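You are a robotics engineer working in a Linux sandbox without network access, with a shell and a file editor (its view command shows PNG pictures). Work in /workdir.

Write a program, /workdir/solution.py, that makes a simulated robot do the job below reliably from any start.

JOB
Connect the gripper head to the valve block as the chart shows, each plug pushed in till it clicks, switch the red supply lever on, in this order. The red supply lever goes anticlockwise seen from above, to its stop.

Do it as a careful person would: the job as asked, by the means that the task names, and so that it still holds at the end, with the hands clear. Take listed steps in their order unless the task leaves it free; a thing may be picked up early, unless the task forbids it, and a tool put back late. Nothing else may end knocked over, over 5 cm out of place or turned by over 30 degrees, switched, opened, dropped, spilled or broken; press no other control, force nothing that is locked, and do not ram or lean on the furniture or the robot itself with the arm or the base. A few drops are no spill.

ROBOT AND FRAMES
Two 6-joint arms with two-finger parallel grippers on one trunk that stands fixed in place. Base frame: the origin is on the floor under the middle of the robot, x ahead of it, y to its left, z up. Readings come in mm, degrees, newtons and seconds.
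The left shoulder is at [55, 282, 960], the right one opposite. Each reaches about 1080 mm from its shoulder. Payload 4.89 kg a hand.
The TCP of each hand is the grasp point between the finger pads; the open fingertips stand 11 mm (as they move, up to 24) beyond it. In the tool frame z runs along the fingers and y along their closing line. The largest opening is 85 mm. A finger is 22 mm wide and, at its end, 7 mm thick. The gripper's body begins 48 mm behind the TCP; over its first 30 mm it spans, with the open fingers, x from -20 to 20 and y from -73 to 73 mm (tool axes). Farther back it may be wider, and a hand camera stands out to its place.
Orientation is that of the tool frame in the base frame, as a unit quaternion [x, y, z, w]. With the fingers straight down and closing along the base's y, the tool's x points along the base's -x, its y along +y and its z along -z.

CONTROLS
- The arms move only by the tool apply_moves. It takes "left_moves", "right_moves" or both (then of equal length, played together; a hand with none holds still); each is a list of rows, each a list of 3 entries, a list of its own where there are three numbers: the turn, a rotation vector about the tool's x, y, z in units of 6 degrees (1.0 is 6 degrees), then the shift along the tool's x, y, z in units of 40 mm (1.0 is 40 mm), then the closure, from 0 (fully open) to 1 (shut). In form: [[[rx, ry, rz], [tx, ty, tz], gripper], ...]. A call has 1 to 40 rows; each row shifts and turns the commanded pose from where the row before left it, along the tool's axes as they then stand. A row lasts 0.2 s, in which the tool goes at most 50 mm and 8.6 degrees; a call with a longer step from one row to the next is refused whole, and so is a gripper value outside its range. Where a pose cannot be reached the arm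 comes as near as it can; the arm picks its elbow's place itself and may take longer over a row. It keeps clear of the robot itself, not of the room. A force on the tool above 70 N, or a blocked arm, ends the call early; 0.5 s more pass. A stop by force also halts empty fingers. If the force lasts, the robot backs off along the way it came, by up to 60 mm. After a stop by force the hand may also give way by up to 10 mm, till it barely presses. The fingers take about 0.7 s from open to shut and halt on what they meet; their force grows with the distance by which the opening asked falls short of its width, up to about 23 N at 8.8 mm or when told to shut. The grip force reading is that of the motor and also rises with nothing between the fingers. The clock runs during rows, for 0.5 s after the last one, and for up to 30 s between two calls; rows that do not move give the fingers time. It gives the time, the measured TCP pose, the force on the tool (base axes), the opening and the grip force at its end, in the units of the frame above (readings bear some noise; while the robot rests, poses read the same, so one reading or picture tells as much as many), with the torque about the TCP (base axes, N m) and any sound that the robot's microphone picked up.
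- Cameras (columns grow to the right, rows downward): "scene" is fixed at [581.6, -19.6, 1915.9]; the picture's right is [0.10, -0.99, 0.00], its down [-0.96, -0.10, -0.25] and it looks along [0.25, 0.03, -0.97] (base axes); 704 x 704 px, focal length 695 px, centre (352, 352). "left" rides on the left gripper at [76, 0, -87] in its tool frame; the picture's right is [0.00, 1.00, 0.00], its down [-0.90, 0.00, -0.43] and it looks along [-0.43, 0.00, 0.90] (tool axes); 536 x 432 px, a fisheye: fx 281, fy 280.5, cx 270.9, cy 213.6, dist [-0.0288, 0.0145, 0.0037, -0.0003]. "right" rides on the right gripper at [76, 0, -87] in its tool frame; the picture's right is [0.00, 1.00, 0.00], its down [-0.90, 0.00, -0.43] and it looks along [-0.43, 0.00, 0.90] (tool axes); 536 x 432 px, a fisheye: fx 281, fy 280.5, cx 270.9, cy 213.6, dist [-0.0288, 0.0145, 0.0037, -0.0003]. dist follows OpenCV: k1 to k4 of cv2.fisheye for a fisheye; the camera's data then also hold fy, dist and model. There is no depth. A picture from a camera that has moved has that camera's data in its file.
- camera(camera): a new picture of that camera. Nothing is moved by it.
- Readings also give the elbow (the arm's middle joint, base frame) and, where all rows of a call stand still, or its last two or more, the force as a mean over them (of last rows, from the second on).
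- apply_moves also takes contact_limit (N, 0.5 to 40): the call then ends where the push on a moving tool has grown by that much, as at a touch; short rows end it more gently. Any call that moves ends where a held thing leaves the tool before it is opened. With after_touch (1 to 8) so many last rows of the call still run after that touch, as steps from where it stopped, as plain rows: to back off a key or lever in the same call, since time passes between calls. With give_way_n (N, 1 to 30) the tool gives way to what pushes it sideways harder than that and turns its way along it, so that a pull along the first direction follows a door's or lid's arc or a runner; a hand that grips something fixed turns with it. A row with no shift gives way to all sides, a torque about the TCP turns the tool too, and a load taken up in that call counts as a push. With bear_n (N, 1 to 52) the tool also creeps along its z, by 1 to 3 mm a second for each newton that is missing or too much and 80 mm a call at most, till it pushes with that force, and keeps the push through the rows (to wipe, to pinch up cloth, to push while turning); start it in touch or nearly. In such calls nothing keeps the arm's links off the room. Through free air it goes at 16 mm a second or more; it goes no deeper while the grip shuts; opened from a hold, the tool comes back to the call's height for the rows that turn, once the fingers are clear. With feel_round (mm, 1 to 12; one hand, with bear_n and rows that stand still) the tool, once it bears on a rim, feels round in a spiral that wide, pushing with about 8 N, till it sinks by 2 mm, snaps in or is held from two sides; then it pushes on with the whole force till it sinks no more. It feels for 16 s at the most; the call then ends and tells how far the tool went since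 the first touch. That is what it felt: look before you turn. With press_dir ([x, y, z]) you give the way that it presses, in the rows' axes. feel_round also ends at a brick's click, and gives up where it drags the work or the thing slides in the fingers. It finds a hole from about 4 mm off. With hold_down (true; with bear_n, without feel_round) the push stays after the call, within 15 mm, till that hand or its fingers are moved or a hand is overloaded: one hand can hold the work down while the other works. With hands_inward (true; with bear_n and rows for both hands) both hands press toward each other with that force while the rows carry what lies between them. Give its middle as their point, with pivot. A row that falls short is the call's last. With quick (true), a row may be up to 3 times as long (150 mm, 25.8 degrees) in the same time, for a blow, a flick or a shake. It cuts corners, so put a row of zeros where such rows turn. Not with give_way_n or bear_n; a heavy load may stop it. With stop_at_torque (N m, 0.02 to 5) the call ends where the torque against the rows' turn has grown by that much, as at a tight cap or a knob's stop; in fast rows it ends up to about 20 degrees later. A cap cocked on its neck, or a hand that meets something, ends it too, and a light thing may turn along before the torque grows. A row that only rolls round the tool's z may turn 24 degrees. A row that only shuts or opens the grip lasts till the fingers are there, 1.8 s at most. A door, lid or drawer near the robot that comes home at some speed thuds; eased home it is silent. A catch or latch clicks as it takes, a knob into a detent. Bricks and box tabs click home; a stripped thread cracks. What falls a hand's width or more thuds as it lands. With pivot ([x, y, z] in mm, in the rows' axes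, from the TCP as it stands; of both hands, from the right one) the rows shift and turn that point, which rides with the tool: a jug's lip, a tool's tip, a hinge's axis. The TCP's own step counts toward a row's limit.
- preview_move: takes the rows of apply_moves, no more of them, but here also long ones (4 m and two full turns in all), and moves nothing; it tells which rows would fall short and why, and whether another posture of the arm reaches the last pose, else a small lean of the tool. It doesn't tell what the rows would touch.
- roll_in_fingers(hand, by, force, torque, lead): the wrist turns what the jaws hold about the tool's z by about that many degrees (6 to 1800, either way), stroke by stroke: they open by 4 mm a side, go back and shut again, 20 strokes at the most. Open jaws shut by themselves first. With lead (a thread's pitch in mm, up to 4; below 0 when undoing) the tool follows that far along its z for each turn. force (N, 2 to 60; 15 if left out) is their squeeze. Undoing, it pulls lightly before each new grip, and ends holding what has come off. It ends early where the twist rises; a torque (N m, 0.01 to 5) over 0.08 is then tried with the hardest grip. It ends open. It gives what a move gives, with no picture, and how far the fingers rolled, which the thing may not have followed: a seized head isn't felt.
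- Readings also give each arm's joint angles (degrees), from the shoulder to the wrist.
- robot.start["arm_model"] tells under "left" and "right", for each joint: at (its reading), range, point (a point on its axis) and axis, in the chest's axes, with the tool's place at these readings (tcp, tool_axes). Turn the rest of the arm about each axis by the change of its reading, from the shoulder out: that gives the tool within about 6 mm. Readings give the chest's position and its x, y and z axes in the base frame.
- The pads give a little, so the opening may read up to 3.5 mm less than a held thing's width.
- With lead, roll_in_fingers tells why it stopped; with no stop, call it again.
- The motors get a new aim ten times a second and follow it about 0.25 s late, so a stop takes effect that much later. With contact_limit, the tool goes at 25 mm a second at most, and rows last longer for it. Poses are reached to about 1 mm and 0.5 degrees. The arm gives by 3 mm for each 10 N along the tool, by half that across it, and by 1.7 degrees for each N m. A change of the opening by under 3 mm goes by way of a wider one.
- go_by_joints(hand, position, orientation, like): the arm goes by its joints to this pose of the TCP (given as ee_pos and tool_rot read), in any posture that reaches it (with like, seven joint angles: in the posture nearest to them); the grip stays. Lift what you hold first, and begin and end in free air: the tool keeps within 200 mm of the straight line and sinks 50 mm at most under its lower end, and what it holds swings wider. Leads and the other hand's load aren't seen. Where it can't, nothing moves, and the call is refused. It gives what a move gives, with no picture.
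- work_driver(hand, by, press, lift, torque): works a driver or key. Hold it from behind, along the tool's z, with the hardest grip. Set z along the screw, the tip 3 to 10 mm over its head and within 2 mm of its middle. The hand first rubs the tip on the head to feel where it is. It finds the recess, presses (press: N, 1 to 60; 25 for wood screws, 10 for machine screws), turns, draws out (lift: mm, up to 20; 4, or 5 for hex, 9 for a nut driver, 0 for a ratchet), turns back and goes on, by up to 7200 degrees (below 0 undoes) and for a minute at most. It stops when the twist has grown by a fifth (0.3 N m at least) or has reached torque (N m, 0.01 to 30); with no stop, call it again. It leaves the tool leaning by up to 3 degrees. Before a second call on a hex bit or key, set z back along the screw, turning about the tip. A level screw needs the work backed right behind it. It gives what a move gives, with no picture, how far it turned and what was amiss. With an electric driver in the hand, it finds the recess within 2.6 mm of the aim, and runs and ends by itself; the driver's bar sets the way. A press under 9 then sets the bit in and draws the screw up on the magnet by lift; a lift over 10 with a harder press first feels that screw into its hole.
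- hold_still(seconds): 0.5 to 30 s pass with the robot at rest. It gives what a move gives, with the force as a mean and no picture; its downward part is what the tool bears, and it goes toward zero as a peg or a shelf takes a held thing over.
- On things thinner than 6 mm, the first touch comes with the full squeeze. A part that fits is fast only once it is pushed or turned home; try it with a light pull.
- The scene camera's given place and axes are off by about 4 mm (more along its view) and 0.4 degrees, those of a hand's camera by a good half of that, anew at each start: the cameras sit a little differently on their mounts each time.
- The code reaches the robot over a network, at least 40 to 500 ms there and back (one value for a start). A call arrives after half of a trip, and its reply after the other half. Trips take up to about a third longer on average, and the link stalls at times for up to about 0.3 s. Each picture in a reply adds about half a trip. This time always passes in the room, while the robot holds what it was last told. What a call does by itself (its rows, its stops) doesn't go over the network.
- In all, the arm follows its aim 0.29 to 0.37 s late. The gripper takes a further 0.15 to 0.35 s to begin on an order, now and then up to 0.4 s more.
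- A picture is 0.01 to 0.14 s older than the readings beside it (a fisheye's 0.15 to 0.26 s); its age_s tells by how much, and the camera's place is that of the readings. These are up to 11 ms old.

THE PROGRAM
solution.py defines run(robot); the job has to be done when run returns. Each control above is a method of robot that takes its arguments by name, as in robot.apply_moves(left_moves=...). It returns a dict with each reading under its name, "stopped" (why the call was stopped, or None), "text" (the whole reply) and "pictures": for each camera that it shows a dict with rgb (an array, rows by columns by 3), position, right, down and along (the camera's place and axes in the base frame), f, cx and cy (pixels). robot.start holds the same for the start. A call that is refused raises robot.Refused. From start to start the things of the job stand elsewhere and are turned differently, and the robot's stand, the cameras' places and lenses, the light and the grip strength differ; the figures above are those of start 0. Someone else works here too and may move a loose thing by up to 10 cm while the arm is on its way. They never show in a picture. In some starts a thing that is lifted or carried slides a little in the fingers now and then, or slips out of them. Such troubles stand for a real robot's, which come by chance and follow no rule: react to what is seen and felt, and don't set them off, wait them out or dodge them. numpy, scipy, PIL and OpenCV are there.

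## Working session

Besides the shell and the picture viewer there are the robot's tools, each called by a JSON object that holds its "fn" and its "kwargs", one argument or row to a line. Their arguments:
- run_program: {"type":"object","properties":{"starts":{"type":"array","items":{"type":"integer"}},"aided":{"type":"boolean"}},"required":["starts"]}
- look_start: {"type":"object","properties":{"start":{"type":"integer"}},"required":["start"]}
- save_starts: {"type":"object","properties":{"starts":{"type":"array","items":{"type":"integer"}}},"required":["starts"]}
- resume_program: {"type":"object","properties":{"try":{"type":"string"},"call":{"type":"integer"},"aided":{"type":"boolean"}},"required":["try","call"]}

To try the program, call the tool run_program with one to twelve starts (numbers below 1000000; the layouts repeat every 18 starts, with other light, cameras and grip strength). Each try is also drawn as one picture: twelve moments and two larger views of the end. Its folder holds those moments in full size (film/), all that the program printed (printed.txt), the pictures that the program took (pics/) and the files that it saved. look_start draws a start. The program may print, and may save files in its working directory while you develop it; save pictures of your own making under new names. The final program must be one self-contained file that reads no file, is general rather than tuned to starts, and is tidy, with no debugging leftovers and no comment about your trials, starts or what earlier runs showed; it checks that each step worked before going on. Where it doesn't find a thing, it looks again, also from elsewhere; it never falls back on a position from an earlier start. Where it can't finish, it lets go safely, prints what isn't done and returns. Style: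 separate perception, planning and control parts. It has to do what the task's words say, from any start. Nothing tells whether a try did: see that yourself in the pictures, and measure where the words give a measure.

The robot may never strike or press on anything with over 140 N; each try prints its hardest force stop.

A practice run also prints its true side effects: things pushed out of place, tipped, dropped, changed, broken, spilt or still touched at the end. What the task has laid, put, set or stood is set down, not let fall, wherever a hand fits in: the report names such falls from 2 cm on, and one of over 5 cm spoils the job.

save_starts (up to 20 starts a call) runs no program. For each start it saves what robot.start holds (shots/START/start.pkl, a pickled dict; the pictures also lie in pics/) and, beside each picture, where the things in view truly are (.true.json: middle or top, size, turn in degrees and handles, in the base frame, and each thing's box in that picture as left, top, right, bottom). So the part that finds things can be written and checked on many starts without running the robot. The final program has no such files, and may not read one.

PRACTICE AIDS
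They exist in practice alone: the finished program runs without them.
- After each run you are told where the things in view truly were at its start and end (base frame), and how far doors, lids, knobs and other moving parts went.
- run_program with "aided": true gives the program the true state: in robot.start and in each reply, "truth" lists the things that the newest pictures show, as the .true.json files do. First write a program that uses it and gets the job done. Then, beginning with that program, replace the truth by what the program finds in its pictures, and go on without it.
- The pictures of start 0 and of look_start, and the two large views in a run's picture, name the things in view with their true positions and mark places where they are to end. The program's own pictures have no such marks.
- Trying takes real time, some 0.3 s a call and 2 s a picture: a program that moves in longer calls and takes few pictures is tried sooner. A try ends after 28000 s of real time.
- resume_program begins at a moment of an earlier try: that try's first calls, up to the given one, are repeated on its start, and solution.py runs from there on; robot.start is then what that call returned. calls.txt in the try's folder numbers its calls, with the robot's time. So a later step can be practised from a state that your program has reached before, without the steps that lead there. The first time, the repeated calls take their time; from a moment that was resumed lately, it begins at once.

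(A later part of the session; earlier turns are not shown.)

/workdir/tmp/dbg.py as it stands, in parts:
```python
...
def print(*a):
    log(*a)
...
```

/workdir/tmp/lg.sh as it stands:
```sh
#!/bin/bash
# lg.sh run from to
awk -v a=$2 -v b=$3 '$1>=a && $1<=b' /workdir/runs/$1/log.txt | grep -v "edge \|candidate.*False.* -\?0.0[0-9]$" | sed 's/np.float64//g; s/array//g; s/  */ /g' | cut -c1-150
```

{"fn": "run_program", "kwargs": {
  "starts": [54,55,56,57,58,59,60,61,62,63,64,65]
}}

```text
start 54: the program ran to its end; ended at 944 s after 351 calls; force stops 0; side effects: none; picture: runs/026_start54/film.png
truly, at the start (base frame, mm): blue air line middle [668.0, 420.0, 728.0]; air coupling middle [812.0, 366.0, 737.0], turned -117.0 degrees; air coupling middle [735.0, 370.0, 737.0], turned -117.0 degrees; blue air line middle [843.0, 243.0, 733.0]; air coupling middle [996.0, 253.0, 737.0], turned -91.0 degrees; air coupling middle [926.0, 223.0, 737.0], turned -91.0 degrees; blue air line middle [680.0, 275.0, 734.0]; air coupling middle [817.0, 206.0, 737.0], turned -122.0 degrees; air coupling middle [741.0, 216.0, 737.0], turned -121.0 degrees; blue air line middle [869.0, -387.0, 733.0]; air coupling middle [934.0, -333.0, 737.0], turned -62.0 degrees; air coupling middle [1011.0, -328.0, 737.0], turned -62.0 degrees; grey sensor lead middle [912.0, -274.0, 733.0]; sensor plug middle [988.0, -221.0, 737.0], turned -115.0 degrees; sensor plug middle [1038.0, -279.0, 737.0], turned -115.0 degrees; grey sensor lead middle [686.0, -464.0, 733.0]
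truly, at the end (base frame, mm): blue air line middle [713.0, -13.0, 755.0]; air coupling middle [802.0, -123.0, 775.0], turned -90.0 degrees; air coupling middle [802.0, 63.0, 775.0], turned -90.0 degrees; blue air line middle [704.0, -3.0, 757.0]; air coupling middle [802.0, 97.0, 775.0], turned -90.0 degrees; air coupling middle [802.0, -55.0, 775.0], turned 89.0 degrees; blue air line middle [710.0, 44.0, 760.0]; air coupling middle [802.0, -89.0, 775.0], turned -90.0 degrees; air coupling middle [802.0, 165.0, 775.0], turned -90.0 degrees; blue air line middle [720.0, -18.0, 752.0]; air coupling middle [802.0, -157.0, 775.0], turned 92.0 degrees; air coupling middle [802.0, 131.0, 775.0], turned -90.0 degrees; grey sensor lead middle [713.0, -114.0, 761.0]; sensor plug middle [802.0, -191.0, 775.0], turned -90.0 degrees; sensor plug middle [802.0, -5.0, 775.0], turned -90.0 degrees; grey sensor lead middle [705.0, -84.0, 761.0]
943.9 0   944 Done: all leads are connected and the supply is on.

start 55: the program ran to its end; ended at 838 s after 366 calls; force stops 0; side effects: none; picture: runs/026_start55/film.png
truly, at the start (base frame, mm): blue air line middle [806.0, 286.0, 733.0]; air coupling middle [960.0, 275.0, 737.0], turned -99.0 degrees; air coupling middle [886.0, 255.0, 737.0], turned -99.0 degrees; blue air line middle [940.0, 140.0, 733.0]; air coupling middle [1065.0, 222.0, 737.0], turned -53.0 degrees; air coupling middle [1028.0, 155.0, 737.0], turned -53.0 degrees; blue air line middle [680.0, 116.0, 732.0]; air coupling middle [833.0, 109.0, 737.0], turned -97.0 degrees; air coupling middle [760.0, 87.0, 737.0], turned -97.0 degrees; blue air line middle [890.0, -405.0, 734.0]; air coupling middle [977.0, -392.0, 737.0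], turned -89.0 degrees; air coupling middle [1039.0, -407.0, 737.0], turned -84.0 degrees; grey sensor lead middle [907.0, -431.0, 739.0]; sensor plug middle [977.0, -465.0, 737.0], turned 75.0 degrees; sensor plug middle [1046.0, -499.0, 738.0], turned 59.0 degrees; grey sensor lead middle [785.0, -559.0, 733.0]
truly, at the end (base frame, mm): blue air line middle [766.0, -157.0, 759.0]; air coupling middle [852.0, -37.0, 775.0], turned -89.0 degrees; air coupling middle [852.0, -223.0, 775.0], turned -90.0 degrees; blue air line middle [755.0, -102.0, 759.0]; air coupling middle [852.0, -3.0, 775.0], turned -90.0 degrees; air coupling middle [851.0, -155.0, 775.0], turned 93.0 degrees; blue air line middle [768.0, -110.0, 752.0]; air coupling middle [852.0, -257.0, 775.0], turned 90.0 degrees; air coupling middle [852.0, 31.0, 775.0], turned -90.0 degrees; blue air line middle [775.0, -54.0, 758.0]; air coupling middle [852.0, 65.0, 775.0], turned 90.0 degrees; air coupling middle [852.0, -189.0, 775.0], turned -91.0 degrees; grey sensor lead middle [773.0, -209.0, 757.0]; sensor plug middle [852.0, -291.0, 775.0], turned -90.0 degrees; sensor plug middle [852.0, -105.0, 775.0], turned -90.0 degrees; grey sensor lead middle [760.0, -207.0, 748.0]
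837.8 1   838 Done: all leads are connected and the supply is on.

start 56: the program ran to its end; ended at 1108 s after 453 calls; force stops 0; side effects: none; picture: runs/026_start56/film.png
truly, at the start (base frame, mm): blue air line middle [356.0, 141.0, 733.0]; air coupling middle [478.0, 234.0, 737.0], turned -57.0 degrees; air coupling middle [436.0, 170.0, 737.0], turned -57.0 degrees; blue air line middle [530.0, 184.0, 733.0]; air coupling middle [629.0, 302.0, 737.0], turned -45.0 degrees; air coupling middle [602.0, 231.0, 737.0], turned -45.0 degrees; blue air line middle [620.0, 136.0, 734.0]; air coupling middle [718.0, 229.0, 737.0], turned -30.0 degrees; air coupling middle [710.0, 153.0, 737.0], turned -30.0 degrees; blue air line middle [983.0, -242.0, 733.0]; air coupling middle [1003.0, -160.0, 737.0], turned -26.0 degrees; air coupling middle [1062.0, -110.0, 737.0], turned -26.0 degrees; grey sensor lead middle [889.0, -421.0, 733.0]; sensor plug middle [928.0, -345.0, 737.0], turned -40.0 degrees; sensor plug middle [996.0, -311.0, 737.0], turned -39.0 degrees; grey sensor lead middle [993.0, -441.0, 733.0]
truly, at the end (base frame, mm): blue air line middle [651.0, -142.0, 759.0]; air coupling middle [795.0, -157.0, 774.0], turned -46.0 degrees; air coupling middle [664.0, -25.0, 775.0], turned -45.0 degrees; blue air line middle [652.0, -138.0, 753.0]; air coupling middle [616.0, 23.0, 775.0], turned -45.0 degrees; air coupling middle [819.0, -181.0, 775.0], turned 134.0 degrees; blue air line middle [612.0, -99.0, 755.0]; air coupling middle [747.0, -109.0, 775.0], turned -45.0 degrees; air coupling middle [640.0, -1.0, 775.0], turned -45.0 degrees; blue air line middle [623.0, -81.0, 767.0]; air coupling middle [591.0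, 47.0, 775.0], turned -46.0 degrees; air coupling middle [771.0, -132.0, 775.0], turned 133.0 degrees; grey sensor lead middle [727.0, -216.0, 752.0]; sensor plug middle [843.0, -205.0, 775.0], turned 137.0 degrees; sensor plug middle [712.0, -73.0, 775.0], turned -44.0 degrees; grey sensor lead middle [724.0, -188.0, 757.0]
1108.0 1  1108 Done: all leads are connected and the supply is on.

start 57: the program ran to its end; ended at 862 s after 380 calls; force stops 0; side effects: none; picture: runs/026_start57/film.png
truly, at the start (base frame, mm): blue air line middle [781.0, 386.0, 733.0]; air coupling middle [935.0, 388.0, 737.0], turned -94.0 degrees; air coupling middle [863.0, 362.0, 737.0], turned -94.0 degrees; blue air line middle [925.0, 373.0, 734.0]; air coupling middle [1047.0, 290.0, 737.0], turned -118.0 degrees; air coupling middle [970.0, 296.0, 737.0], turned -118.0 degrees; blue air line middle [778.0, 256.0, 733.0]; air coupling middle [930.0, 229.0, 737.0], turned -105.0 degrees; air coupling middle [854.0, 217.0, 737.0], turned -105.0 degrees; blue air line middle [856.0, -322.0, 733.0]; air coupling middle [935.0, -291.0, 737.0], turned -81.0 degrees; air coupling middle [1009.0, -310.0, 737.0], turned -81.0 degrees; grey sensor lead middle [838.0, -406.0, 733.0]; sensor plug middle [911.0, -382.0, 737.0], turned -61.0 degrees; sensor plug middle [987.0, -375.0, 737.0], turned -61.0 degrees; grey sensor lead middle [772.0, -449.0, 733.0]
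truly, at the end (base frame, mm): blue air line middle [708.0, -48.0, 759.0]; air coupling middle [802.0, 63.0, 775.0], turned -90.0 degrees; air coupling middle [802.0, -123.0, 774.0], turned 89.0 degrees; blue air line middle [713.0, 16.0, 763.0]; air coupling middle [802.0, 165.0, 775.0], turned -90.0 degrees; air coupling middle [802.0, -89.0, 775.0], turned -90.0 degrees; blue air line middle [717.0, 20.0, 766.0]; air coupling middle [802.0, 97.0, 775.0], turned -90.0 degrees; air coupling middle [802.0, -55.0, 776.0], turned -90.0 degrees; blue air line middle [739.0, -7.0, 761.0]; air coupling middle [802.0, 131.0, 775.0], turned 91.0 degrees; air coupling middle [802.0, -157.0, 775.0], turned -91.0 degrees; grey sensor lead middle [708.0, -90.0, 750.0]; sensor plug middle [802.0, 29.0, 775.0], turned -90.0 degrees; sensor plug middle [802.0, -225.0, 775.0], turned -90.0 degrees; grey sensor lead middle [713.0, -119.0, 753.0]
861.8 0   862 Done: all leads are connected and the supply is on.

start 58: the program ran to its end; ended at 876 s after 356 calls; force stops 0; side effects: none; picture: runs/026_start58/film.png
truly, at the start (base frame, mm): blue air line middle [674.0, 371.0, 733.0]; air coupling middle [828.0, 376.0, 737.0], turned -93.0 degrees; air coupling middle [756.0, 348.0, 737.0], turned -93.0 degrees; blue air line middle [706.0, 283.0, 733.0]; air coupling middle [852.0, 330.0, 737.0], turned -77.0 degrees; air coupling middle [791.0, 284.0, 737.0], turned -77.0 degrees; blue air line middle [825.0, 352.0, 735.0]; air coupling middle [948.0, 272.0, 737.0], turned -116.0 degrees; air coupling middle [871.0, 275.0, 737.0], turned -116.0 degrees; blue air line middle [733.0, -331.0, 733.0]; air coupling middle [814.0, -304.0, 737.0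], turned -84.0 degrees; air coupling middle [887.0, -328.0, 737.0], turned -84.0 degrees; grey sensor lead middle [831.0, -270.0, 735.0]; sensor plug middle [909.0, -270.0, 737.0], turned -92.0 degrees; sensor plug middle [978.0, -305.0, 737.0], turned -92.0 degrees; grey sensor lead middle [847.0, -377.0, 733.0]
truly, at the end (base frame, mm): blue air line middle [703.0, 22.0, 764.0]; air coupling middle [802.0, 97.0, 775.0], turned -90.0 degrees; air coupling middle [802.0, -55.0, 775.0], turned -90.0 degrees; blue air line middle [709.0, -47.0, 763.0]; air coupling middle [802.0, 63.0, 775.0], turned -90.0 degrees; air coupling middle [801.0, -123.0, 776.0], turned 91.0 degrees; blue air line middle [738.0, 57.0, 758.0]; air coupling middle [802.0, -89.0, 775.0], turned -90.0 degrees; air coupling middle [802.0, 165.0, 775.0], turned -90.0 degrees; blue air line middle [741.0, -5.0, 760.0]; air coupling middle [802.0, 131.0, 775.0], turned -90.0 degrees; air coupling middle [802.0, -157.0, 775.0], turned -91.0 degrees; grey sensor lead middle [739.0, -87.0, 750.0]; sensor plug middle [802.0, 29.0, 775.0], turned 65.0 degrees; sensor plug middle [802.0, -225.0, 775.0], turned -90.0 degrees; grey sensor lead middle [722.0, -93.0, 758.0]
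876.1 0   876 Done: all leads are connected and the supply is on.

start 59: the program ran to its end; ended at 820 s after 331 calls; force stops 0; side effects: none; picture: runs/026_start59/film.png
truly, at the start (base frame, mm): blue air line middle [882.0, 161.0, 735.0]; air coupling middle [1004.0, 171.0, 737.0], turned -59.0 degrees; air coupling middle [960.0, 108.0, 737.0], turned -59.0 degrees; blue air line middle [850.0, 234.0, 733.0]; air coupling middle [1004.0, 244.0, 737.0], turned -91.0 degrees; air coupling middle [933.0, 214.0, 737.0], turned -91.0 degrees; blue air line middle [702.0, 168.0, 733.0]; air coupling middle [852.0, 201.0, 737.0], turned -82.0 degrees; air coupling middle [787.0, 160.0, 737.0], turned -82.0 degrees; blue air line middle [859.0, -410.0, 733.0]; air coupling middle [942.0, -393.0, 737.0], turned -91.0 degrees; air coupling middle [1012.0, -424.0, 737.0], turned -91.0 degrees; grey sensor lead middle [785.0, -483.0, 733.0]; sensor plug middle [871.0, -461.0, 737.0], turned -86.0 degrees; sensor plug middle [936.0, -487.0, 737.0], turned -88.0 degrees; grey sensor lead middle [742.0, -549.0, 742.0]
truly, at the end (base frame, mm): blue air line middle [721.0, -120.0, 762.0]; air coupling middle [802.0, -37.0, 775.0], turned -90.0 degrees; air coupling middle [802.0, -223.0, 775.0], turned -90.0 degrees; blue air line middle [725.0, -75.0, 755.0]; air coupling middle [802.0, 65.0, 775.0], turned -90.0 degrees; air coupling middle [802.0, -189.0, 775.0], turned -90.0 degrees; blue air line middle [705.0, -105.0, 759.0]; air coupling middle [802.0, -3.0, 775.0], turned -90.0 degrees; air coupling middle [802.0, -155.0, 775.0], turned 89.0 degrees; blue air line middle [738.0, -106.0, 758.0]; air coupling middle [802.0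, 31.0, 775.0], turned 94.0 degrees; air coupling middle [802.0, -257.0, 775.0], turned -91.0 degrees; grey sensor lead middle [707.0, -193.0, 749.0]; sensor plug middle [802.0, -71.0, 775.0], turned -90.0 degrees; sensor plug middle [802.0, -325.0, 775.0], turned -90.0 degrees; grey sensor lead middle [711.0, -214.0, 757.0]
819.6 1   820 Done: all leads are connected and the supply is on.

start 60: the program ran to its end; ended at 828 s after 339 calls; force stops 0; side effects: none; picture: runs/026_start60/film.png
truly, at the start (base frame, mm): blue air line middle [652.0, 404.0, 731.0]; air coupling middle [804.0, 381.0, 737.0], turned -104.0 degrees; air coupling middle [728.0, 368.0, 737.0], turned -104.0 degrees; blue air line middle [750.0, 299.0, 733.0]; air coupling middle [899.0, 338.0, 737.0], turned -80.0 degrees; air coupling middle [836.0, 295.0, 737.0], turned -80.0 degrees; blue air line middle [836.0, 212.0, 733.0]; air coupling middle [971.0, 269.0, 737.0], turned -58.0 degrees; air coupling middle [928.0, 206.0, 737.0], turned -58.0 degrees; blue air line middle [808.0, -290.0, 734.0]; air coupling middle [892.0, -265.0, 737.0], turned -87.0 degrees; air coupling middle [959.0, -292.0, 737.0], turned -81.0 degrees; grey sensor lead middle [874.0, -337.0, 734.0]; sensor plug middle [964.0, -357.0, 737.0], turned -113.0 degrees; sensor plug middle [1003.0, -407.0, 737.0], turned -106.0 degrees; grey sensor lead middle [791.0, -471.0, 733.0]
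truly, at the end (base frame, mm): blue air line middle [709.0, -8.0, 759.0]; air coupling middle [802.0, -123.0, 775.0], turned -90.0 degrees; air coupling middle [802.0, 63.0, 775.0], turned -90.0 degrees; blue air line middle [719.0, -14.0, 751.0]; air coupling middle [802.0, -157.0, 775.0], turned -90.0 degrees; air coupling middle [801.0, 131.0, 775.0], turned 90.0 degrees; blue air line middle [707.0, -8.0, 760.0]; air coupling middle [802.0, 97.0, 775.0], turned -90.0 degrees; air coupling middle [801.0, -55.0, 774.0], turned 89.0 degrees; blue air line middle [724.0, 42.0, 765.0]; air coupling middle [802.0, 165.0, 775.0], turned 90.0 degrees; air coupling middle [802.0, -89.0, 775.0], turned -90.0 degrees; grey sensor lead middle [706.0, -91.0, 750.0]; sensor plug middle [802.0, 29.0, 774.0], turned -90.0 degrees; sensor plug middle [802.0, -225.0, 774.0], turned -91.0 degrees; grey sensor lead middle [713.0, -115.0, 764.0]
827.5 0   828 Done: all leads are connected and the supply is on.

start 61: the program ran to its end; ended at 1058 s after 393 calls; force stops 0; side effects: none; picture: runs/026_start61/film.png
truly, at the start (base frame, mm): blue air line middle [741.0, 369.0, 733.0]; air coupling middle [894.0, 388.0, 737.0], turned -88.0 degrees; air coupling middle [825.0, 353.0, 737.0], turned -88.0 degrees; blue air line middle [895.0, 396.0, 733.0]; air coupling middle [1040.0, 344.0, 737.0], turned -115.0 degrees; air coupling middle [963.0, 345.0, 737.0], turned -113.0 degrees; blue air line middle [717.0, 272.0, 733.0]; air coupling middle [866.0, 310.0, 737.0], turned -80.0 degrees; air coupling middle [803.0, 268.0, 737.0], turned -80.0 degrees; blue air line middle [948.0, -189.0, 735.0]; air coupling middle [1017.0, -125.0,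 737.0], turned -119.0 degrees; air coupling middle [1063.0, -186.0, 737.0], turned -119.0 degrees; grey sensor lead middle [858.0, -330.0, 733.0]; sensor plug middle [940.0, -308.0, 737.0], turned -85.0 degrees; sensor plug middle [1012.0, -333.0, 737.0], turned -88.0 degrees; grey sensor lead middle [847.0, -375.0, 733.0]
truly, at the end (base frame, mm): blue air line middle [756.0, 42.0, 761.0]; air coupling middle [852.0, -73.0, 775.0], turned -90.0 degrees; air coupling middle [852.0, 113.0, 775.0], turned -90.0 degrees; blue air line middle [742.0, 52.0, 752.0]; air coupling middle [852.0, 147.0, 775.0], turned -90.0 degrees; air coupling middle [852.0, -5.0, 775.0], turned -89.0 degrees; blue air line middle [771.0, 39.0, 755.0]; air coupling middle [852.0, -107.0, 775.0], turned -92.0 degrees; air coupling middle [852.0, 181.0, 775.0], turned -89.0 degrees; blue air line middle [784.0, 86.0, 774.0]; air coupling middle [852.0, 215.0, 775.0], turned -90.0 degrees; air coupling middle [852.0, -39.0, 775.0], turned 90.0 degrees; grey sensor lead middle [758.0, -56.0, 758.0]; sensor plug middle [852.0, -175.0, 774.0], turned 90.0 degrees; sensor plug middle [852.0, 79.0, 775.0], turned -90.0 degrees; grey sensor lead middle [762.0, -28.0, 755.0]
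1058.2 0  1058 Done: all leads are connected and the supply is on.

start 62: the program ran to its end; ended at 774 s after 335 calls; force stops 0; side effects: none; picture: runs/026_start62/film.png
truly, at the start (base frame, mm): blue air line middle [809.0, 375.0, 733.0]; air coupling middle [963.0, 378.0, 737.0], turned -94.0 degrees; air coupling middle [891.0, 351.0, 737.0], turned -94.0 degrees; blue air line middle [848.0, 329.0, 733.0]; air coupling middle [1001.0, 307.0, 737.0], turned -109.0 degrees; air coupling middle [925.0, 300.0, 737.0], turned -109.0 degrees; blue air line middle [637.0, 150.0, 732.0]; air coupling middle [782.0, 202.0, 737.0], turned -75.0 degrees; air coupling middle [722.0, 154.0, 737.0], turned -75.0 degrees; blue air line middle [698.0, -330.0, 733.0]; air coupling middle [761.0, -274.0, 737.0], turned -61.0 degrees; air coupling middle [838.0, -266.0, 737.0], turned -61.0 degrees; grey sensor lead middle [767.0, -405.0, 733.0]; sensor plug middle [843.0, -366.0, 737.0], turned -75.0 degrees; sensor plug middle [918.0, -377.0, 737.0], turned -75.0 degrees; grey sensor lead middle [703.0, -464.0, 733.0]
truly, at the end (base frame, mm): blue air line middle [708.0, 43.0, 760.0]; air coupling middle [802.0, -55.0, 775.0], turned -90.0 degrees; air coupling middle [802.0, 97.0, 775.0], turned -90.0 degrees; blue air line middle [721.0, -17.0, 766.0]; air coupling middle [802.0, 131.0, 775.0], turned -89.0 degrees; air coupling middle [802.0, -157.0, 775.0], turned 90.0 degrees; blue air line middle [708.0, -47.0, 761.0]; air coupling middle [801.0, 63.0, 775.0], turned -90.0 degrees; air coupling middle [802.0, -123.0, 775.0], turned 89.0 degrees; blue air line middle [730.0, 29.0, 758.0]; air coupling middle [802.0, -89.0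, 775.0], turned -90.0 degrees; air coupling middle [801.0, 165.0, 775.0], turned -90.0 degrees; grey sensor lead middle [708.0, -106.0, 756.0]; sensor plug middle [801.0, -225.0, 775.0], turned 92.0 degrees; sensor plug middle [802.0, 29.0, 775.0], turned -90.0 degrees; grey sensor lead middle [712.0, -79.0, 756.0]
773.5 1   774 Done: all leads are connected and the supply is on.

start 63: the program ran to its end; ended at 780 s after 316 calls; force stops 0; side effects: none; picture: runs/026_start63/film.png
truly, at the start (base frame, mm): blue air line middle [854.0, 407.0, 732.0]; air coupling middle [1006.0, 387.0, 737.0], turned -102.0 degrees; air coupling middle [931.0, 372.0, 737.0], turned -102.0 degrees; blue air line middle [756.0, 338.0, 733.0]; air coupling middle [908.0, 316.0, 737.0], turned -103.0 degrees; air coupling middle [833.0, 301.0, 737.0], turned -103.0 degrees; blue air line middle [697.0, 234.0, 733.0]; air coupling middle [850.0, 228.0, 737.0], turned -97.0 degrees; air coupling middle [777.0, 205.0, 737.0], turned -97.0 degrees; blue air line middle [888.0, -324.0, 733.0]; air coupling middle [953.0, -269.0, 737.0], turned -62.0 degrees; air coupling middle [1029.0, -264.0, 737.0], turned -62.0 degrees; grey sensor lead middle [860.0, -444.0, 734.0]; sensor plug middle [929.0, -395.0, 737.0], turned -67.0 degrees; sensor plug middle [1006.0, -397.0, 737.0], turned -67.0 degrees; grey sensor lead middle [712.0, -466.0, 733.0]
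truly, at the end (base frame, mm): blue air line middle [714.0, 50.0, 754.0]; air coupling middle [802.0, -55.0, 775.0], turned -90.0 degrees; air coupling middle [802.0, 97.0, 775.0], turned -90.0 degrees; blue air line middle [710.0, -47.0, 755.0]; air coupling middle [802.0, 63.0, 775.0], turned -90.0 degrees; air coupling middle [802.0, -123.0, 775.0], turned 90.0 degrees; blue air line middle [717.0, -10.0, 753.0]; air coupling middle [802.0, -157.0, 775.0], turned 91.0 degrees; air coupling middle [802.0, 131.0, 775.0], turned -90.0 degrees; blue air line middle [722.0, 48.0, 762.0]; air coupling middle [802.0, 165.0, 775.0], turned 91.0 degrees; air coupling middle [802.0, -89.0, 775.0], turned -90.0 degrees; grey sensor lead middle [707.0, -106.0, 756.0]; sensor plug middle [802.0, -225.0, 774.0], turned 92.0 degrees; sensor plug middle [801.0, 29.0, 775.0], turned -90.0 degrees; grey sensor lead middle [711.0, -119.0, 759.0]
779.8 0   780 Done: all leads are connected and the supply is on.

start 64: the program ran to its end; ended at 1045 s after 397 calls; force stops 0; side effects: none; picture: runs/026_start64/film.png
truly, at the start (base frame, mm): blue air line middle [931.0, 504.0, 732.0]; air coupling middle [1082.0, 475.0, 737.0], turned -106.0 degrees; air coupling middle [1006.0, 465.0, 737.0], turned -106.0 degrees; blue air line middle [761.0, 445.0, 733.0]; air coupling middle [910.0, 407.0, 737.0], turned -109.0 degrees; air coupling middle [834.0, 400.0, 737.0], turned -109.0 degrees; blue air line middle [711.0, 393.0, 733.0]; air coupling middle [860.0, 355.0, 737.0], turned -109.0 degrees; air coupling middle [784.0, 348.0, 737.0], turned -109.0 degrees; blue air line middle [689.0, -147.0, 733.0]; air coupling middle [774.0, -143.0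, 737.0], turned -100.0 degrees; air coupling middle [838.0, -185.0, 737.0], turned -100.0 degrees; grey sensor lead middle [933.0, -164.0, 736.0]; sensor plug middle [1014.0, -170.0, 737.0], turned -117.0 degrees; sensor plug middle [1063.0, -229.0, 737.0], turned -117.0 degrees; grey sensor lead middle [870.0, -238.0, 733.0]
truly, at the end (base frame, mm): blue air line middle [755.0, 96.0, 760.0]; air coupling middle [852.0, 197.0, 775.0], turned -90.0 degrees; air coupling middle [852.0, 45.0, 775.0], turned 90.0 degrees; blue air line middle [756.0, 145.0, 758.0]; air coupling middle [852.0, 11.0, 775.0], turned -90.0 degrees; air coupling middle [852.0, 265.0, 775.0], turned 90.0 degrees; blue air line middle [784.0, 94.0, 758.0]; air coupling middle [852.0, -57.0, 775.0], turned -90.0 degrees; air coupling middle [852.0, 231.0, 775.0], turned -89.0 degrees; blue air line middle [771.0, 58.0, 751.0]; air coupling middle [852.0, -23.0, 775.0], turned -90.0 degrees; air coupling middle [852.0, 163.0, 775.0], turned -90.0 degrees; grey sensor lead middle [767.0, 15.0, 755.0]; sensor plug middle [851.0, 129.0, 775.0], turned 90.0 degrees; sensor plug middle [851.0, -125.0, 775.0], turned -90.0 degrees; grey sensor lead middle [745.0, 16.0, 749.0]
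1045.2 0  1045 Done: all leads are connected and the supply is on.

start 65: the program ran to its end; ended at 866 s after 347 calls; force stops 0; side effects: none; picture: runs/026_start65/film.png
truly, at the start (base frame, mm): blue air line middle [382.0, 157.0, 733.0]; air coupling middle [512.0, 240.0, 737.0], turned -62.0 degrees; air coupling middle [465.0, 180.0, 737.0], turned -62.0 degrees; blue air line middle [560.0, 150.0, 733.0]; air coupling middle [696.0, 223.0, 737.0], turned -66.0 degrees; air coupling middle [644.0, 166.0, 737.0], turned -66.0 degrees; blue air line middle [548.0, -131.0, 733.0]; air coupling middle [594.0, 16.0, 737.0], turned -22.0 degrees; air coupling middle [597.0, -61.0, 737.0], turned -22.0 degrees; blue air line middle [956.0, -190.0, 735.0]; air coupling middle [990.0, -108.0, 737.0], turned -48.0 degrees; air coupling middle [1063.0, -83.0, 737.0], turned -48.0 degrees; grey sensor lead middle [950.0, -356.0, 733.0]; sensor plug middle [999.0, -286.0, 737.0], turned -48.0 degrees; sensor plug middle [1072.0, -262.0, 737.0], turned -48.0 degrees; grey sensor lead middle [946.0, -426.0, 733.0]
truly, at the end (base frame, mm): blue air line middle [636.0, -95.0, 775.0]; air coupling middle [771.0, -132.0, 775.0], turned -45.0 degrees; air coupling middle [592.0, 47.0, 775.0], turned 135.0 degrees; blue air line middle [669.0, -132.0, 766.0]; air coupling middle [616.0, 23.0, 775.0], turned -44.0 degrees; air coupling middle [819.0, -180.0, 775.0], turned -45.0 degrees; blue air line middle [648.0, -155.0, 755.0]; air coupling middle [795.0, -156.0, 775.0], turned 135.0 degrees; air coupling middle [664.0, -25.0, 775.0], turned -45.0 degrees; blue air line middle [609.0, -97.0, 763.0]; air coupling middle [640.0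, -1.0, 774.0], turned 135.0 degrees; air coupling middle [747.0, -108.0, 775.0], turned -45.0 degrees; grey sensor lead middle [727.0, -186.0, 753.0]; sensor plug middle [688.0, -49.0, 774.0], turned -45.0 degrees; sensor plug middle [868.0, -229.0, 775.0], turned 133.0 degrees; grey sensor lead middle [718.0, -196.0, 756.0]
865.9 0   866 Done: all leads are connected and the supply is on.
```

```bash
cd /workdir && cp -r src tmp/src_026 && tmp/sum.sh 026 | grep -E '^==|\*|NOSNAP' | cut -c1-200; for d in runs/026_*; do echo $d $(grep -h "lever at" $d/log.txt | awk '{print $4}') ; grep -h "   ports" $d/log.txt | tail -2 | sed -E 's/ (-?[0-9.]+) -?[0-9.]+ -?[0-9]+ [0-9.]+;/ \1;/g' | cut -c15- | tr '\n' ' '; echo; done; ls runs/026_start54
```

```text
== 026_start54
  * 633 DRAG right [ 24.3 -269.3 7. ] yaw 114 tilt 10 cost 0.5 to [-125. -372. 19.]
  * 648 pinched 2.8 [ 1. -0.5 0.4]
== 026_start55
  * 265 Trouble: the plug has slipped out of the fingers
== 026_start56
  * 175 STOP stopped in row 3 (right hand): the held thing left the tool; the commanded pose is now the measured one
  * 175 Trouble: the right arm's move ended early: stopped in row 3 (right hand): the held thing left the tool; the commanded pose is now the measured one
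626 Lxr (147,186) t0 c8.1 layB@-105,-300:63,24,-132/6.2 lay3@-105,330:18,38,100/1.4 G(-2.3,-0.3,p3.9,d0.035) G(-1.5,-0.5,p5.4) [2.8 -0.5 0.5] P7.8/-0.2 NOSNAP
  * 743 seen [ 0.2 -0.1 0. ] 7.849392664731343
  * 758 ended early: [ 325.6 -436.3 1135.7] [ 330. -430. 1150.]
  * 775 pressed 3 gap 5.1 depth 11.9 [-11.5 -2.3 -1.3] heard: snap
  * 844 DRAG right [ 2.1 -282.4 7. ] yaw 18 tilt 10 cost 1.1 to [-141. -372. 19.]
  * 856 pinched 2.8 [0.9 0.7 0.9]
== 026_start57
  * 686 DRAG left [-14.2 285. 7. ] yaw -12 tilt 10 cost 1.2 to [-90.1 365. 19. ]
  * 695 pinched 2.9 [-0.6 0. 0.4]
== 026_start58
== 026_start59
  * 671 STOP stopped in row 10 (left hand): the held thing left the tool; the commanded pose is now the measured one
  * 671 Trouble: the left arm's move ended early: stopped in row 10 (left hand): the held thing left the tool; the commanded pose is now the measured one
== 026_start60
454 EAl (-125,334) t10 c0.3 G(4.5,-0.5,p19.7) [3.8 0. -0.3] P4.0/-4.1 NOSNAP
  * 480 seen [-0.6 0. 0. ] 4.02982827612856
== 026_start61
  * 684 DRAG right [ 80. -264.9 7. ] yaw 47 tilt 20 cost 2.4 to [-106.8 -372. 19. ]
  * 696 pinched 2.6 [ 0.3 -1.2 2.6]
  * 741 DRAG right [ -91.6 -370.3 7. ] yaw -172 tilt 10 cost 1.0 to [ 145.3 -372. 19. ]
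  * 758 pinched 2.9 [-0.6 -0.5 0.4]
== 026_start62
  * 347 Trouble: the plug has slid too far in the fingers
== 026_start63
== 026_start64
364 EDl (-98,354) t10 c0.2 G(0.4,0.4,p23.8) [1.2 -0.2 0.6] [-2.1 -0.1 -3.4] [0.7 -0.4 0.5] P4.5/-1.8 NOSNAP
  * 410 seen [-0.3 -0.2 0. ] 4.483881299312115
  * 450 pressed D gap 8.4 depth 9.4 [ 6.8 2.5 -0.3] heard: snap
  * 988 pressed D gap 1.6 depth 11.7 [-16.8 -4.8 3.9]
== 026_start65
  * 672 DRAG right [ -9. -237. 7.] yaw 91 tilt 10 cost 3.4 to [-141. -372. 19.]
  * 686 pinched 3.5 [ 0.5 -0.5 -0.8]
runs/026_start54 -89.5 1.0
 A 0.4; B 0.2; C 0.5; D 0.4; E 0.7; F 0.9;  1 0.3; 2 0.3; 3 0.5; 4 0.4; 5 0.6; 6 1.0; 
runs/026_start55 -88.5 0.5
 A -0.1; B 0.4; C 0.5; D 0.3; E 1.4; F 0.3;  1 1.6; 2 1.6; 3 1.9; 4 1.3; 5 1.9; 6 1.8; 
runs/026_start56 -88.0 -0.5
 A 0.6; B 0.8; C 0.4; D 0.9; E 1.1; F 1.7;  1 0.2; 2 1.0; 3 0.8; 4 1.1; 5 0.9; 6 1.5; 
runs/026_start57 -89.5 -1.0
 1 0.6; 2 0.8; 3 0.8; 4 0.9; 5 1.0; 6 0.6;  A 1.0; B 0.5; C 0.1; D 0.7; E 0.8; F 1.2; 
runs/026_start58 -88.0 0.0
 1 1.0; 2 1.2; 3 1.1; 4 1.3; 5 1.3; 6 1.3;  A 1.2; B 1.1; C 0.9; D 1.3; E 1.0; F 1.2; 
runs/026_start59 -90.0 0.0
 1 0.7; 2 1.0; 3 0.8; 4 0.7; 5 0.8; 6 0.9;  A 0.5; B 0.6; C 0.6; D 0.5; E -0.1; F 1.0; 
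runs/026_start60 -87.5 -1.0
 A 0.1; B 0.8; C 0.6; D 0.9; E 0.4; F 0.8;  1 0.4; 2 0.1; 3 0.9; 4 1.2; 5 0.8; 6 0.2; 
runs/026_start61 -89.5 -0.5
 1 1.1; 2 1.5; 3 1.4; 4 1.0; 5 1.4; 6 1.1;  A 0.5; B 0.4; C 0.3; D 0.3; E 0.7; F 0.7; 
runs/026_start62 -87.5 0.0
 1 0.1; 2 1.3; 3 1.0; 4 0.2; 5 1.3; 6 0.9;  A 1.6; B 1.1; C 1.3; D 1.3; E 1.2; F 1.0; 
runs/026_start63 -88.0 0.0
 A 0.7; B 0.2; C 0.6; D 0.5; E 1.1; F 0.6;  1 0.5; 2 0.7; 3 1.0; 4 0.9; 5 0.6; 6 -0.2; 
runs/026_start64 -89.5 -0.5
 A 0.4; B 0.6; C 0.6; D 0.5; E 0.4; F 0.0;  1 0.6; 2 0.3; 3 0.8; 4 0.8; 5 0.0; 6 0.8; 
runs/026_start65 -88.0 -1.0
 A 0.9; B 0.8; C 0.6; D 0.9; E 0.8; F 1.3;  1 0.9; 2 1.0; 3 0.4; 4 0.9; 5 0.8; 6 0.9; 
calls.txt
film
film.png
log.txt
pics
printed.txt
solution.py
views.pkl
```

View /workdir/runs/026_start58/film.png

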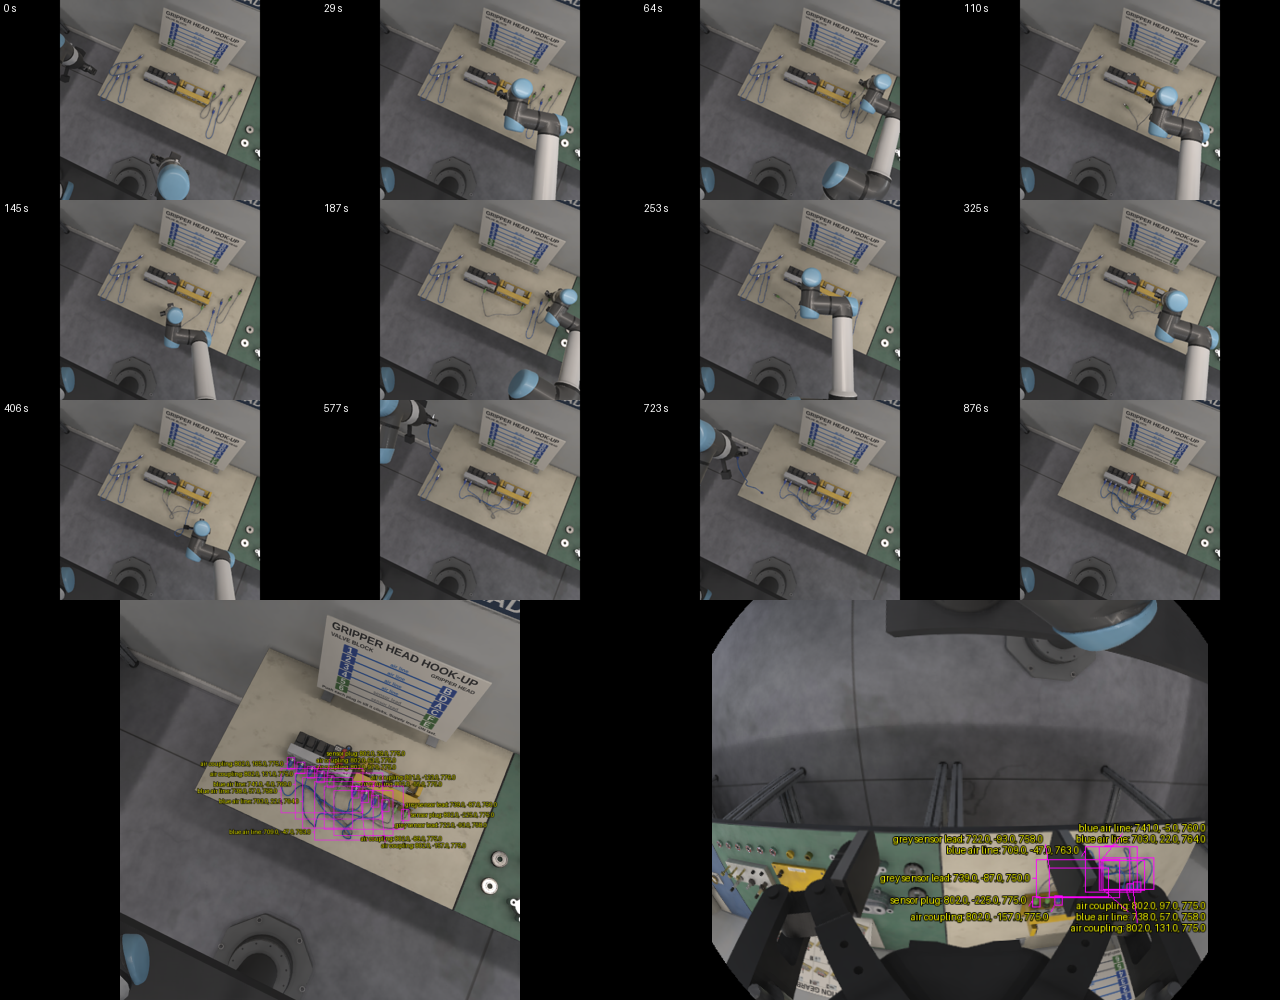

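```bash
cd /workdir && cat > tmp/lint.py <<'P'
import ast,sys,re,collections,builtins
src=open(sys.argv[1]).read(); tree=ast.parse(src)
names=collections.Counter(n.id for n in ast.walk(tree) if isinstance(n,ast.Name) and isinstance(n.ctx,ast.Load))
attrs=collections.Counter(n.attr for n in ast.walk(tree) if isinstance(n,ast.Attribute) and isinstance(n.ctx,ast.Load))
defined=set(dir(builtins))
for n in ast.walk(tree):
    if isinstance(n,(ast.Import,ast.ImportFrom)):
        for a in n.names:
            k=(a.asname or a.name); defined.add(k)
            if not names[k]: print('unused import',k)
    if isinstance(n,(ast.FunctionDef,ast.ClassDef)):
        defined.add(n.name)
        if not names[n.name] and not attrs[n.name] and not n.name.startswith('__') and n.name!='run': print('unused def',n.name)
    if isinstance(n,ast.Name) and isinstance(n.ctx,ast.Store): defined.add(n.id)
    if isinstance(n,ast.arg): defined.add(n.arg)
    if isinstance(n,ast.ExceptHandler) and n.name: defined.add(n.name)
    if isinstance(n,ast.Attribute) and isinstance(n.ctx,ast.Store) and not attrs[n.attr]: print('unused attr',n.attr,n.lineno)
    if isinstance(n,ast.FunctionDef):
        loads={m.id for m in ast.walk(n) if isinstance(m,ast.Name) and isinstance(m.ctx,ast.Load)}
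        for m in ast.walk(n):
            if isinstance(m,ast.Name) and isinstance(m.ctx,ast.Store) and m.id not in loads and m.id!='_': print('unused local',m.id,m.lineno)
        for a in n.args.args:
            if a.arg not in loads: print('unused arg',a.arg,n.name)
for body in [tree.body]+[c.body for c in tree.body if isinstance(c,ast.ClassDef)]:
    for st in body:
        if isinstance(st,(ast.Assign,ast.AnnAssign)):
            for m in ast.walk(st):
                if isinstance(m,ast.Name) and isinstance(m.ctx,ast.Store) and not names[m.id] and not attrs[m.id]: print('unused const',m.id)
print('undefined',[k for k in names if k not in defined])
L=src.splitlines(); print(len(L),'lines;',sum(len(l)>120 for l in L),'over 120;',max(map(len,L)),'max')
if len(sys.argv)>2:
    for i,l in enumerate(L):
        if len(l)>120: print(i+1,len(l))
P
cat src/[0-9]*.py | grep -v '#DBG' > tmp/clean.py && python3 tmp/lint.py tmp/clean.py; for f in src/*.py; do echo $f $(grep -v '#DBG' $f | awk 'length>120' | wc -l); done; which black autopep8 yapf ruff
```

```text
unused local count 298
unused arg self drag_way
unused arg self mirrored
unused attr force 1022
undefined []
1792 lines; 55 over 120; 144 max
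src/10_geometry.py 1
src/20_perception.py 1
src/21_ports.py 0
src/22_leads.py 13
src/23_trace.py 5
src/30_planning.py 13
src/40_control.py 12
src/50_job.py 10which: no black in (/usr/local/sbin:/usr/local/bin:/usr/sbin:/usr/bin:/sbin:/bin)
which: no autopep8 in (/usr/local/sbin:/usr/local/bin:/usr/sbin:/usr/bin:/sbin:/bin)
which: no yapf in (/usr/local/sbin:/usr/local/bin:/usr/sbin:/usr/bin:/sbin:/bin)
which: no ruff in (/usr/local/sbin:/usr/local/bin:/usr/sbin:/usr/bin:/sbin:/bin)
```

```bash
cd /workdir && for a in "026_start55 215 300" "026_start56 150 215" "026_start59 640 720" "026_start62 300 400" "026_start64 360 470"; do echo "== $a"; tmp/lg.sh $a | grep -v "STOP\|above\|candidate\|ports" | cut -c1-130; done
```

```text
== 026_start55 215 300
 215 END F right [ -99.4 -204.2 7. ] yaw -45 tilt 10 twist 0 cost 0.4
 219 hover (([ 0.5, -0.2, 0. ]), 0, (0.03)) (np.float32(0.2), 0.0)
 219 crowding 0.00
 222 lowered [-0.8 0.3 -0.2] [-0.2 0. -0.4] None
 224 shut 14.0 [ 0.5 -0.8 -0.1]
 228 gauge (([1.5, 0.8]), (-1.5), (0.006)) 14.0
 235 probe 0.0 0.0 tip [ 2.3 0.4 -1.3] [-4.1 0.5 -1.9] tilt 12
 238 further from 12.6 [-13.8 0.3 -4.1]
 239 pushed depth 14.2 [-17.4 0.4 -2.6] heard: snap
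 251 Port F: the plug is home.
 255 LEAD x right [ 184.6 -369.4 7. ] yaw -31 tilt 20 twist 0 cost 0.6 plugs 4
 259 hover (([-0. , -0.1, 0. ]), 1, (0.03)) (np.float32(1.4), 0.0)
 259 crowding 0.00
 263 lowered [0.6 0.4 0.2] [ 0.4 -0.1 -0.2] None
 264 shut 13.6 [ 0. -0.1 -0.6]
 265 Trouble: the plug has slipped out of the fingers
 280 LEAD x right [ 176.3 -276.8 7. ] yaw 7 tilt 20 twist 0 cost 0.6 plugs 4
 284 hover (([-0.8, -0.4, 0. ]), 0, (0.03)) (np.float32(1.9), 0.0)
 284 crowding 0.00
 288 lowered [-1.7 0.2 0.6] [-0.5 -0.6 -0.1] None
 290 shut 13.7 [-0.3 0.4 0.7]
== 026_start56 150 215
 158 Port D: the plug is home.
 163 LEAD x right [ 1.1 -392.5 7. ] yaw 18 tilt 20 twist 0 cost 1.4 plugs 6
 166 hover (([ 0.9, -0.1, 0. ]), -2, (0.03)) (np.float32(3.1), 0.0)
 166 crowding 0.04
 171 lowered [ 0.7 -1.6 0.3] [ 0.3 0.1 -0.7] None
 172 shut 14.2 [-0.6 0.3 -0.3]
 175 Trouble: the right arm's move ended early: stopped in row 3 (right hand): the held thing left the tool; the commanded pose is
 191 LEAD x right [ 3.9 -391.8 7. ] yaw 13 tilt 20 twist 0 cost 2.0 plugs 6
 194 hover (([-0.4, -0.4, 0. ]), -1, (0.03)) (np.float32(3.5), 0.0)
 194 crowding 0.05
 199 lowered [ 1.1 -1.6 -0.6] [0.8 0.5 0.6] None
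 200 shut 14.1 [-0.1 0.2 -0.7]
== 026_start59 640 720
 646 Port C: the plug is home.
 658 LEAD x left [ 38.3 330.3 7. ] yaw 8 tilt 10 twist 0 cost 0.1 plugs 2
 661 hover (([0.1, 0.3, 0. ]), 0, (0.03)) (np.float32(1.4), 0.0)
 661 crowding 0.02
 665 lowered [-1. -0.7 0.7] [-0.3 -0.4 0.4] None
 667 shut 14.1 [ 1. 0.1 -0.3]
 671 Trouble: the left arm's move ended early: stopped in row 10 (left hand): the held thing left the tool; the commanded pose is 
 681 LEAD x left [ 50.9 326. 7. ] yaw 5 tilt 10 twist 0 cost 0.1 plugs 2
 685 hover (([0.2, 0. , 0. ]), 0, (0.03)) (np.float32(1.2), 0.0)
 685 crowding 0.00
 689 lowered [-1.1 0.1 0.4] [ 0. -0.4 0.7] None
 690 shut 14.3 [0.1 0.8 1.4]
 714 laid [-105. 330. 7.] (([-3.9, 1.2, 0. ]), 69) 0.3 for 3
 718 gauge (([ 0.5, -1.3]), (-2.1), (0.007)) 14.3
== 026_start62 300 400
 304 laid [-105. -210. 7.] (([-13.7, 14. , 0. ]), -73) 0.0 for 5
 307 gauge (([ 0.8, -0.4]), (-3.0), (0.004)) 14.1
 317 probe 0.0 0.0 tip [ 4. -0.2 -0.6] [-2.2 -0.4 -0.1] tilt 13
 320 pushed depth 13.9 [-9.9 -2.6 1. ] heard: snap
 331 Port 5: the plug is home.
 333 END F right [-115.8 -184.8 7. ] yaw -48 tilt 10 twist 0 cost 0.4
 337 hover (([ 0.7, -0.7, 0. ]), -1, (0.03)) (np.float32(0.0), 0.0)
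 337 crowding 0.00
 341 lowered [ 0.8 0. -0.8] [-0.2 -1.3 0.4] None
 342 shut 13.6 [-0.1 0.2 0.2]
 347 gauge (([-3.9, -0.1]), (34.4), (0.018)) 13.9
 347 Trouble: the plug has slid too far in the fingers
 378 END F right [-104.3 -137.8 7. ] yaw -52 tilt 10 twist 0 cost 0.2
 382 hover (([ 0.9, -0.8, 0. ]), 0, (0.03)) (np.float32(0.1), 0.0)
 382 crowding 0.00
 386 lowered [ 1. 0.9 -0.8] [-0.8 0.4 0.2] None
 388 shut 13.6 [ 0. -0.3 -0.4]
 392 gauge (([ 0.9, -0.2]), (1.4), (0.005)) 13.6
== 026_start64 360 470
 362 Port 2: the plug is home.
 364 END D left [-98. 353.5 7. ] yaw 43 tilt 10 twist 0 cost 0.2
 369 hover (([0.6, 0.2, 0. ]), 1, (0.03)) (np.float32(0.7), 0.0)
 369 crowding 0.00
 374 lowered [0. 0. 1.1] [0.3 0.3 0.4] None
 377 shut 14.1 [0.3 0.8 0. ]
 384 gauge (([0.4, 0.4]), (23.8), (0.017)) 13.6
 393 probe 0.0 0.0 tip [ 1.2 -0.2 0.6] [-5.9 -1.1 0.1] tilt 3
 397 probe 0.0 -2.4 tip [-2.1 -0.1 -3.4] [ 0.2 0.2 -1.1] tilt 3
 407 probe 0.0 2.4 tip [ 0.7 -0.4 0.5] [-3.5 3. -0.7] tilt 3
 410 pushed depth 4.5 [-1.8 0.2 -0.7] 
 410 seen [-0.3 -0.2 0. ] 4.483881299312115
 443 lowered [ 0.4 0.8 -0.1] [-0.4 -0.1 0.1] None
 447 shut 13.5 [-0.9 0.7 0.3]
 450 pressed D gap 8.4 depth 9.4 [ 6.8 2.5 -0.3] heard: snap
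 464 Port D: the plug is home.
```

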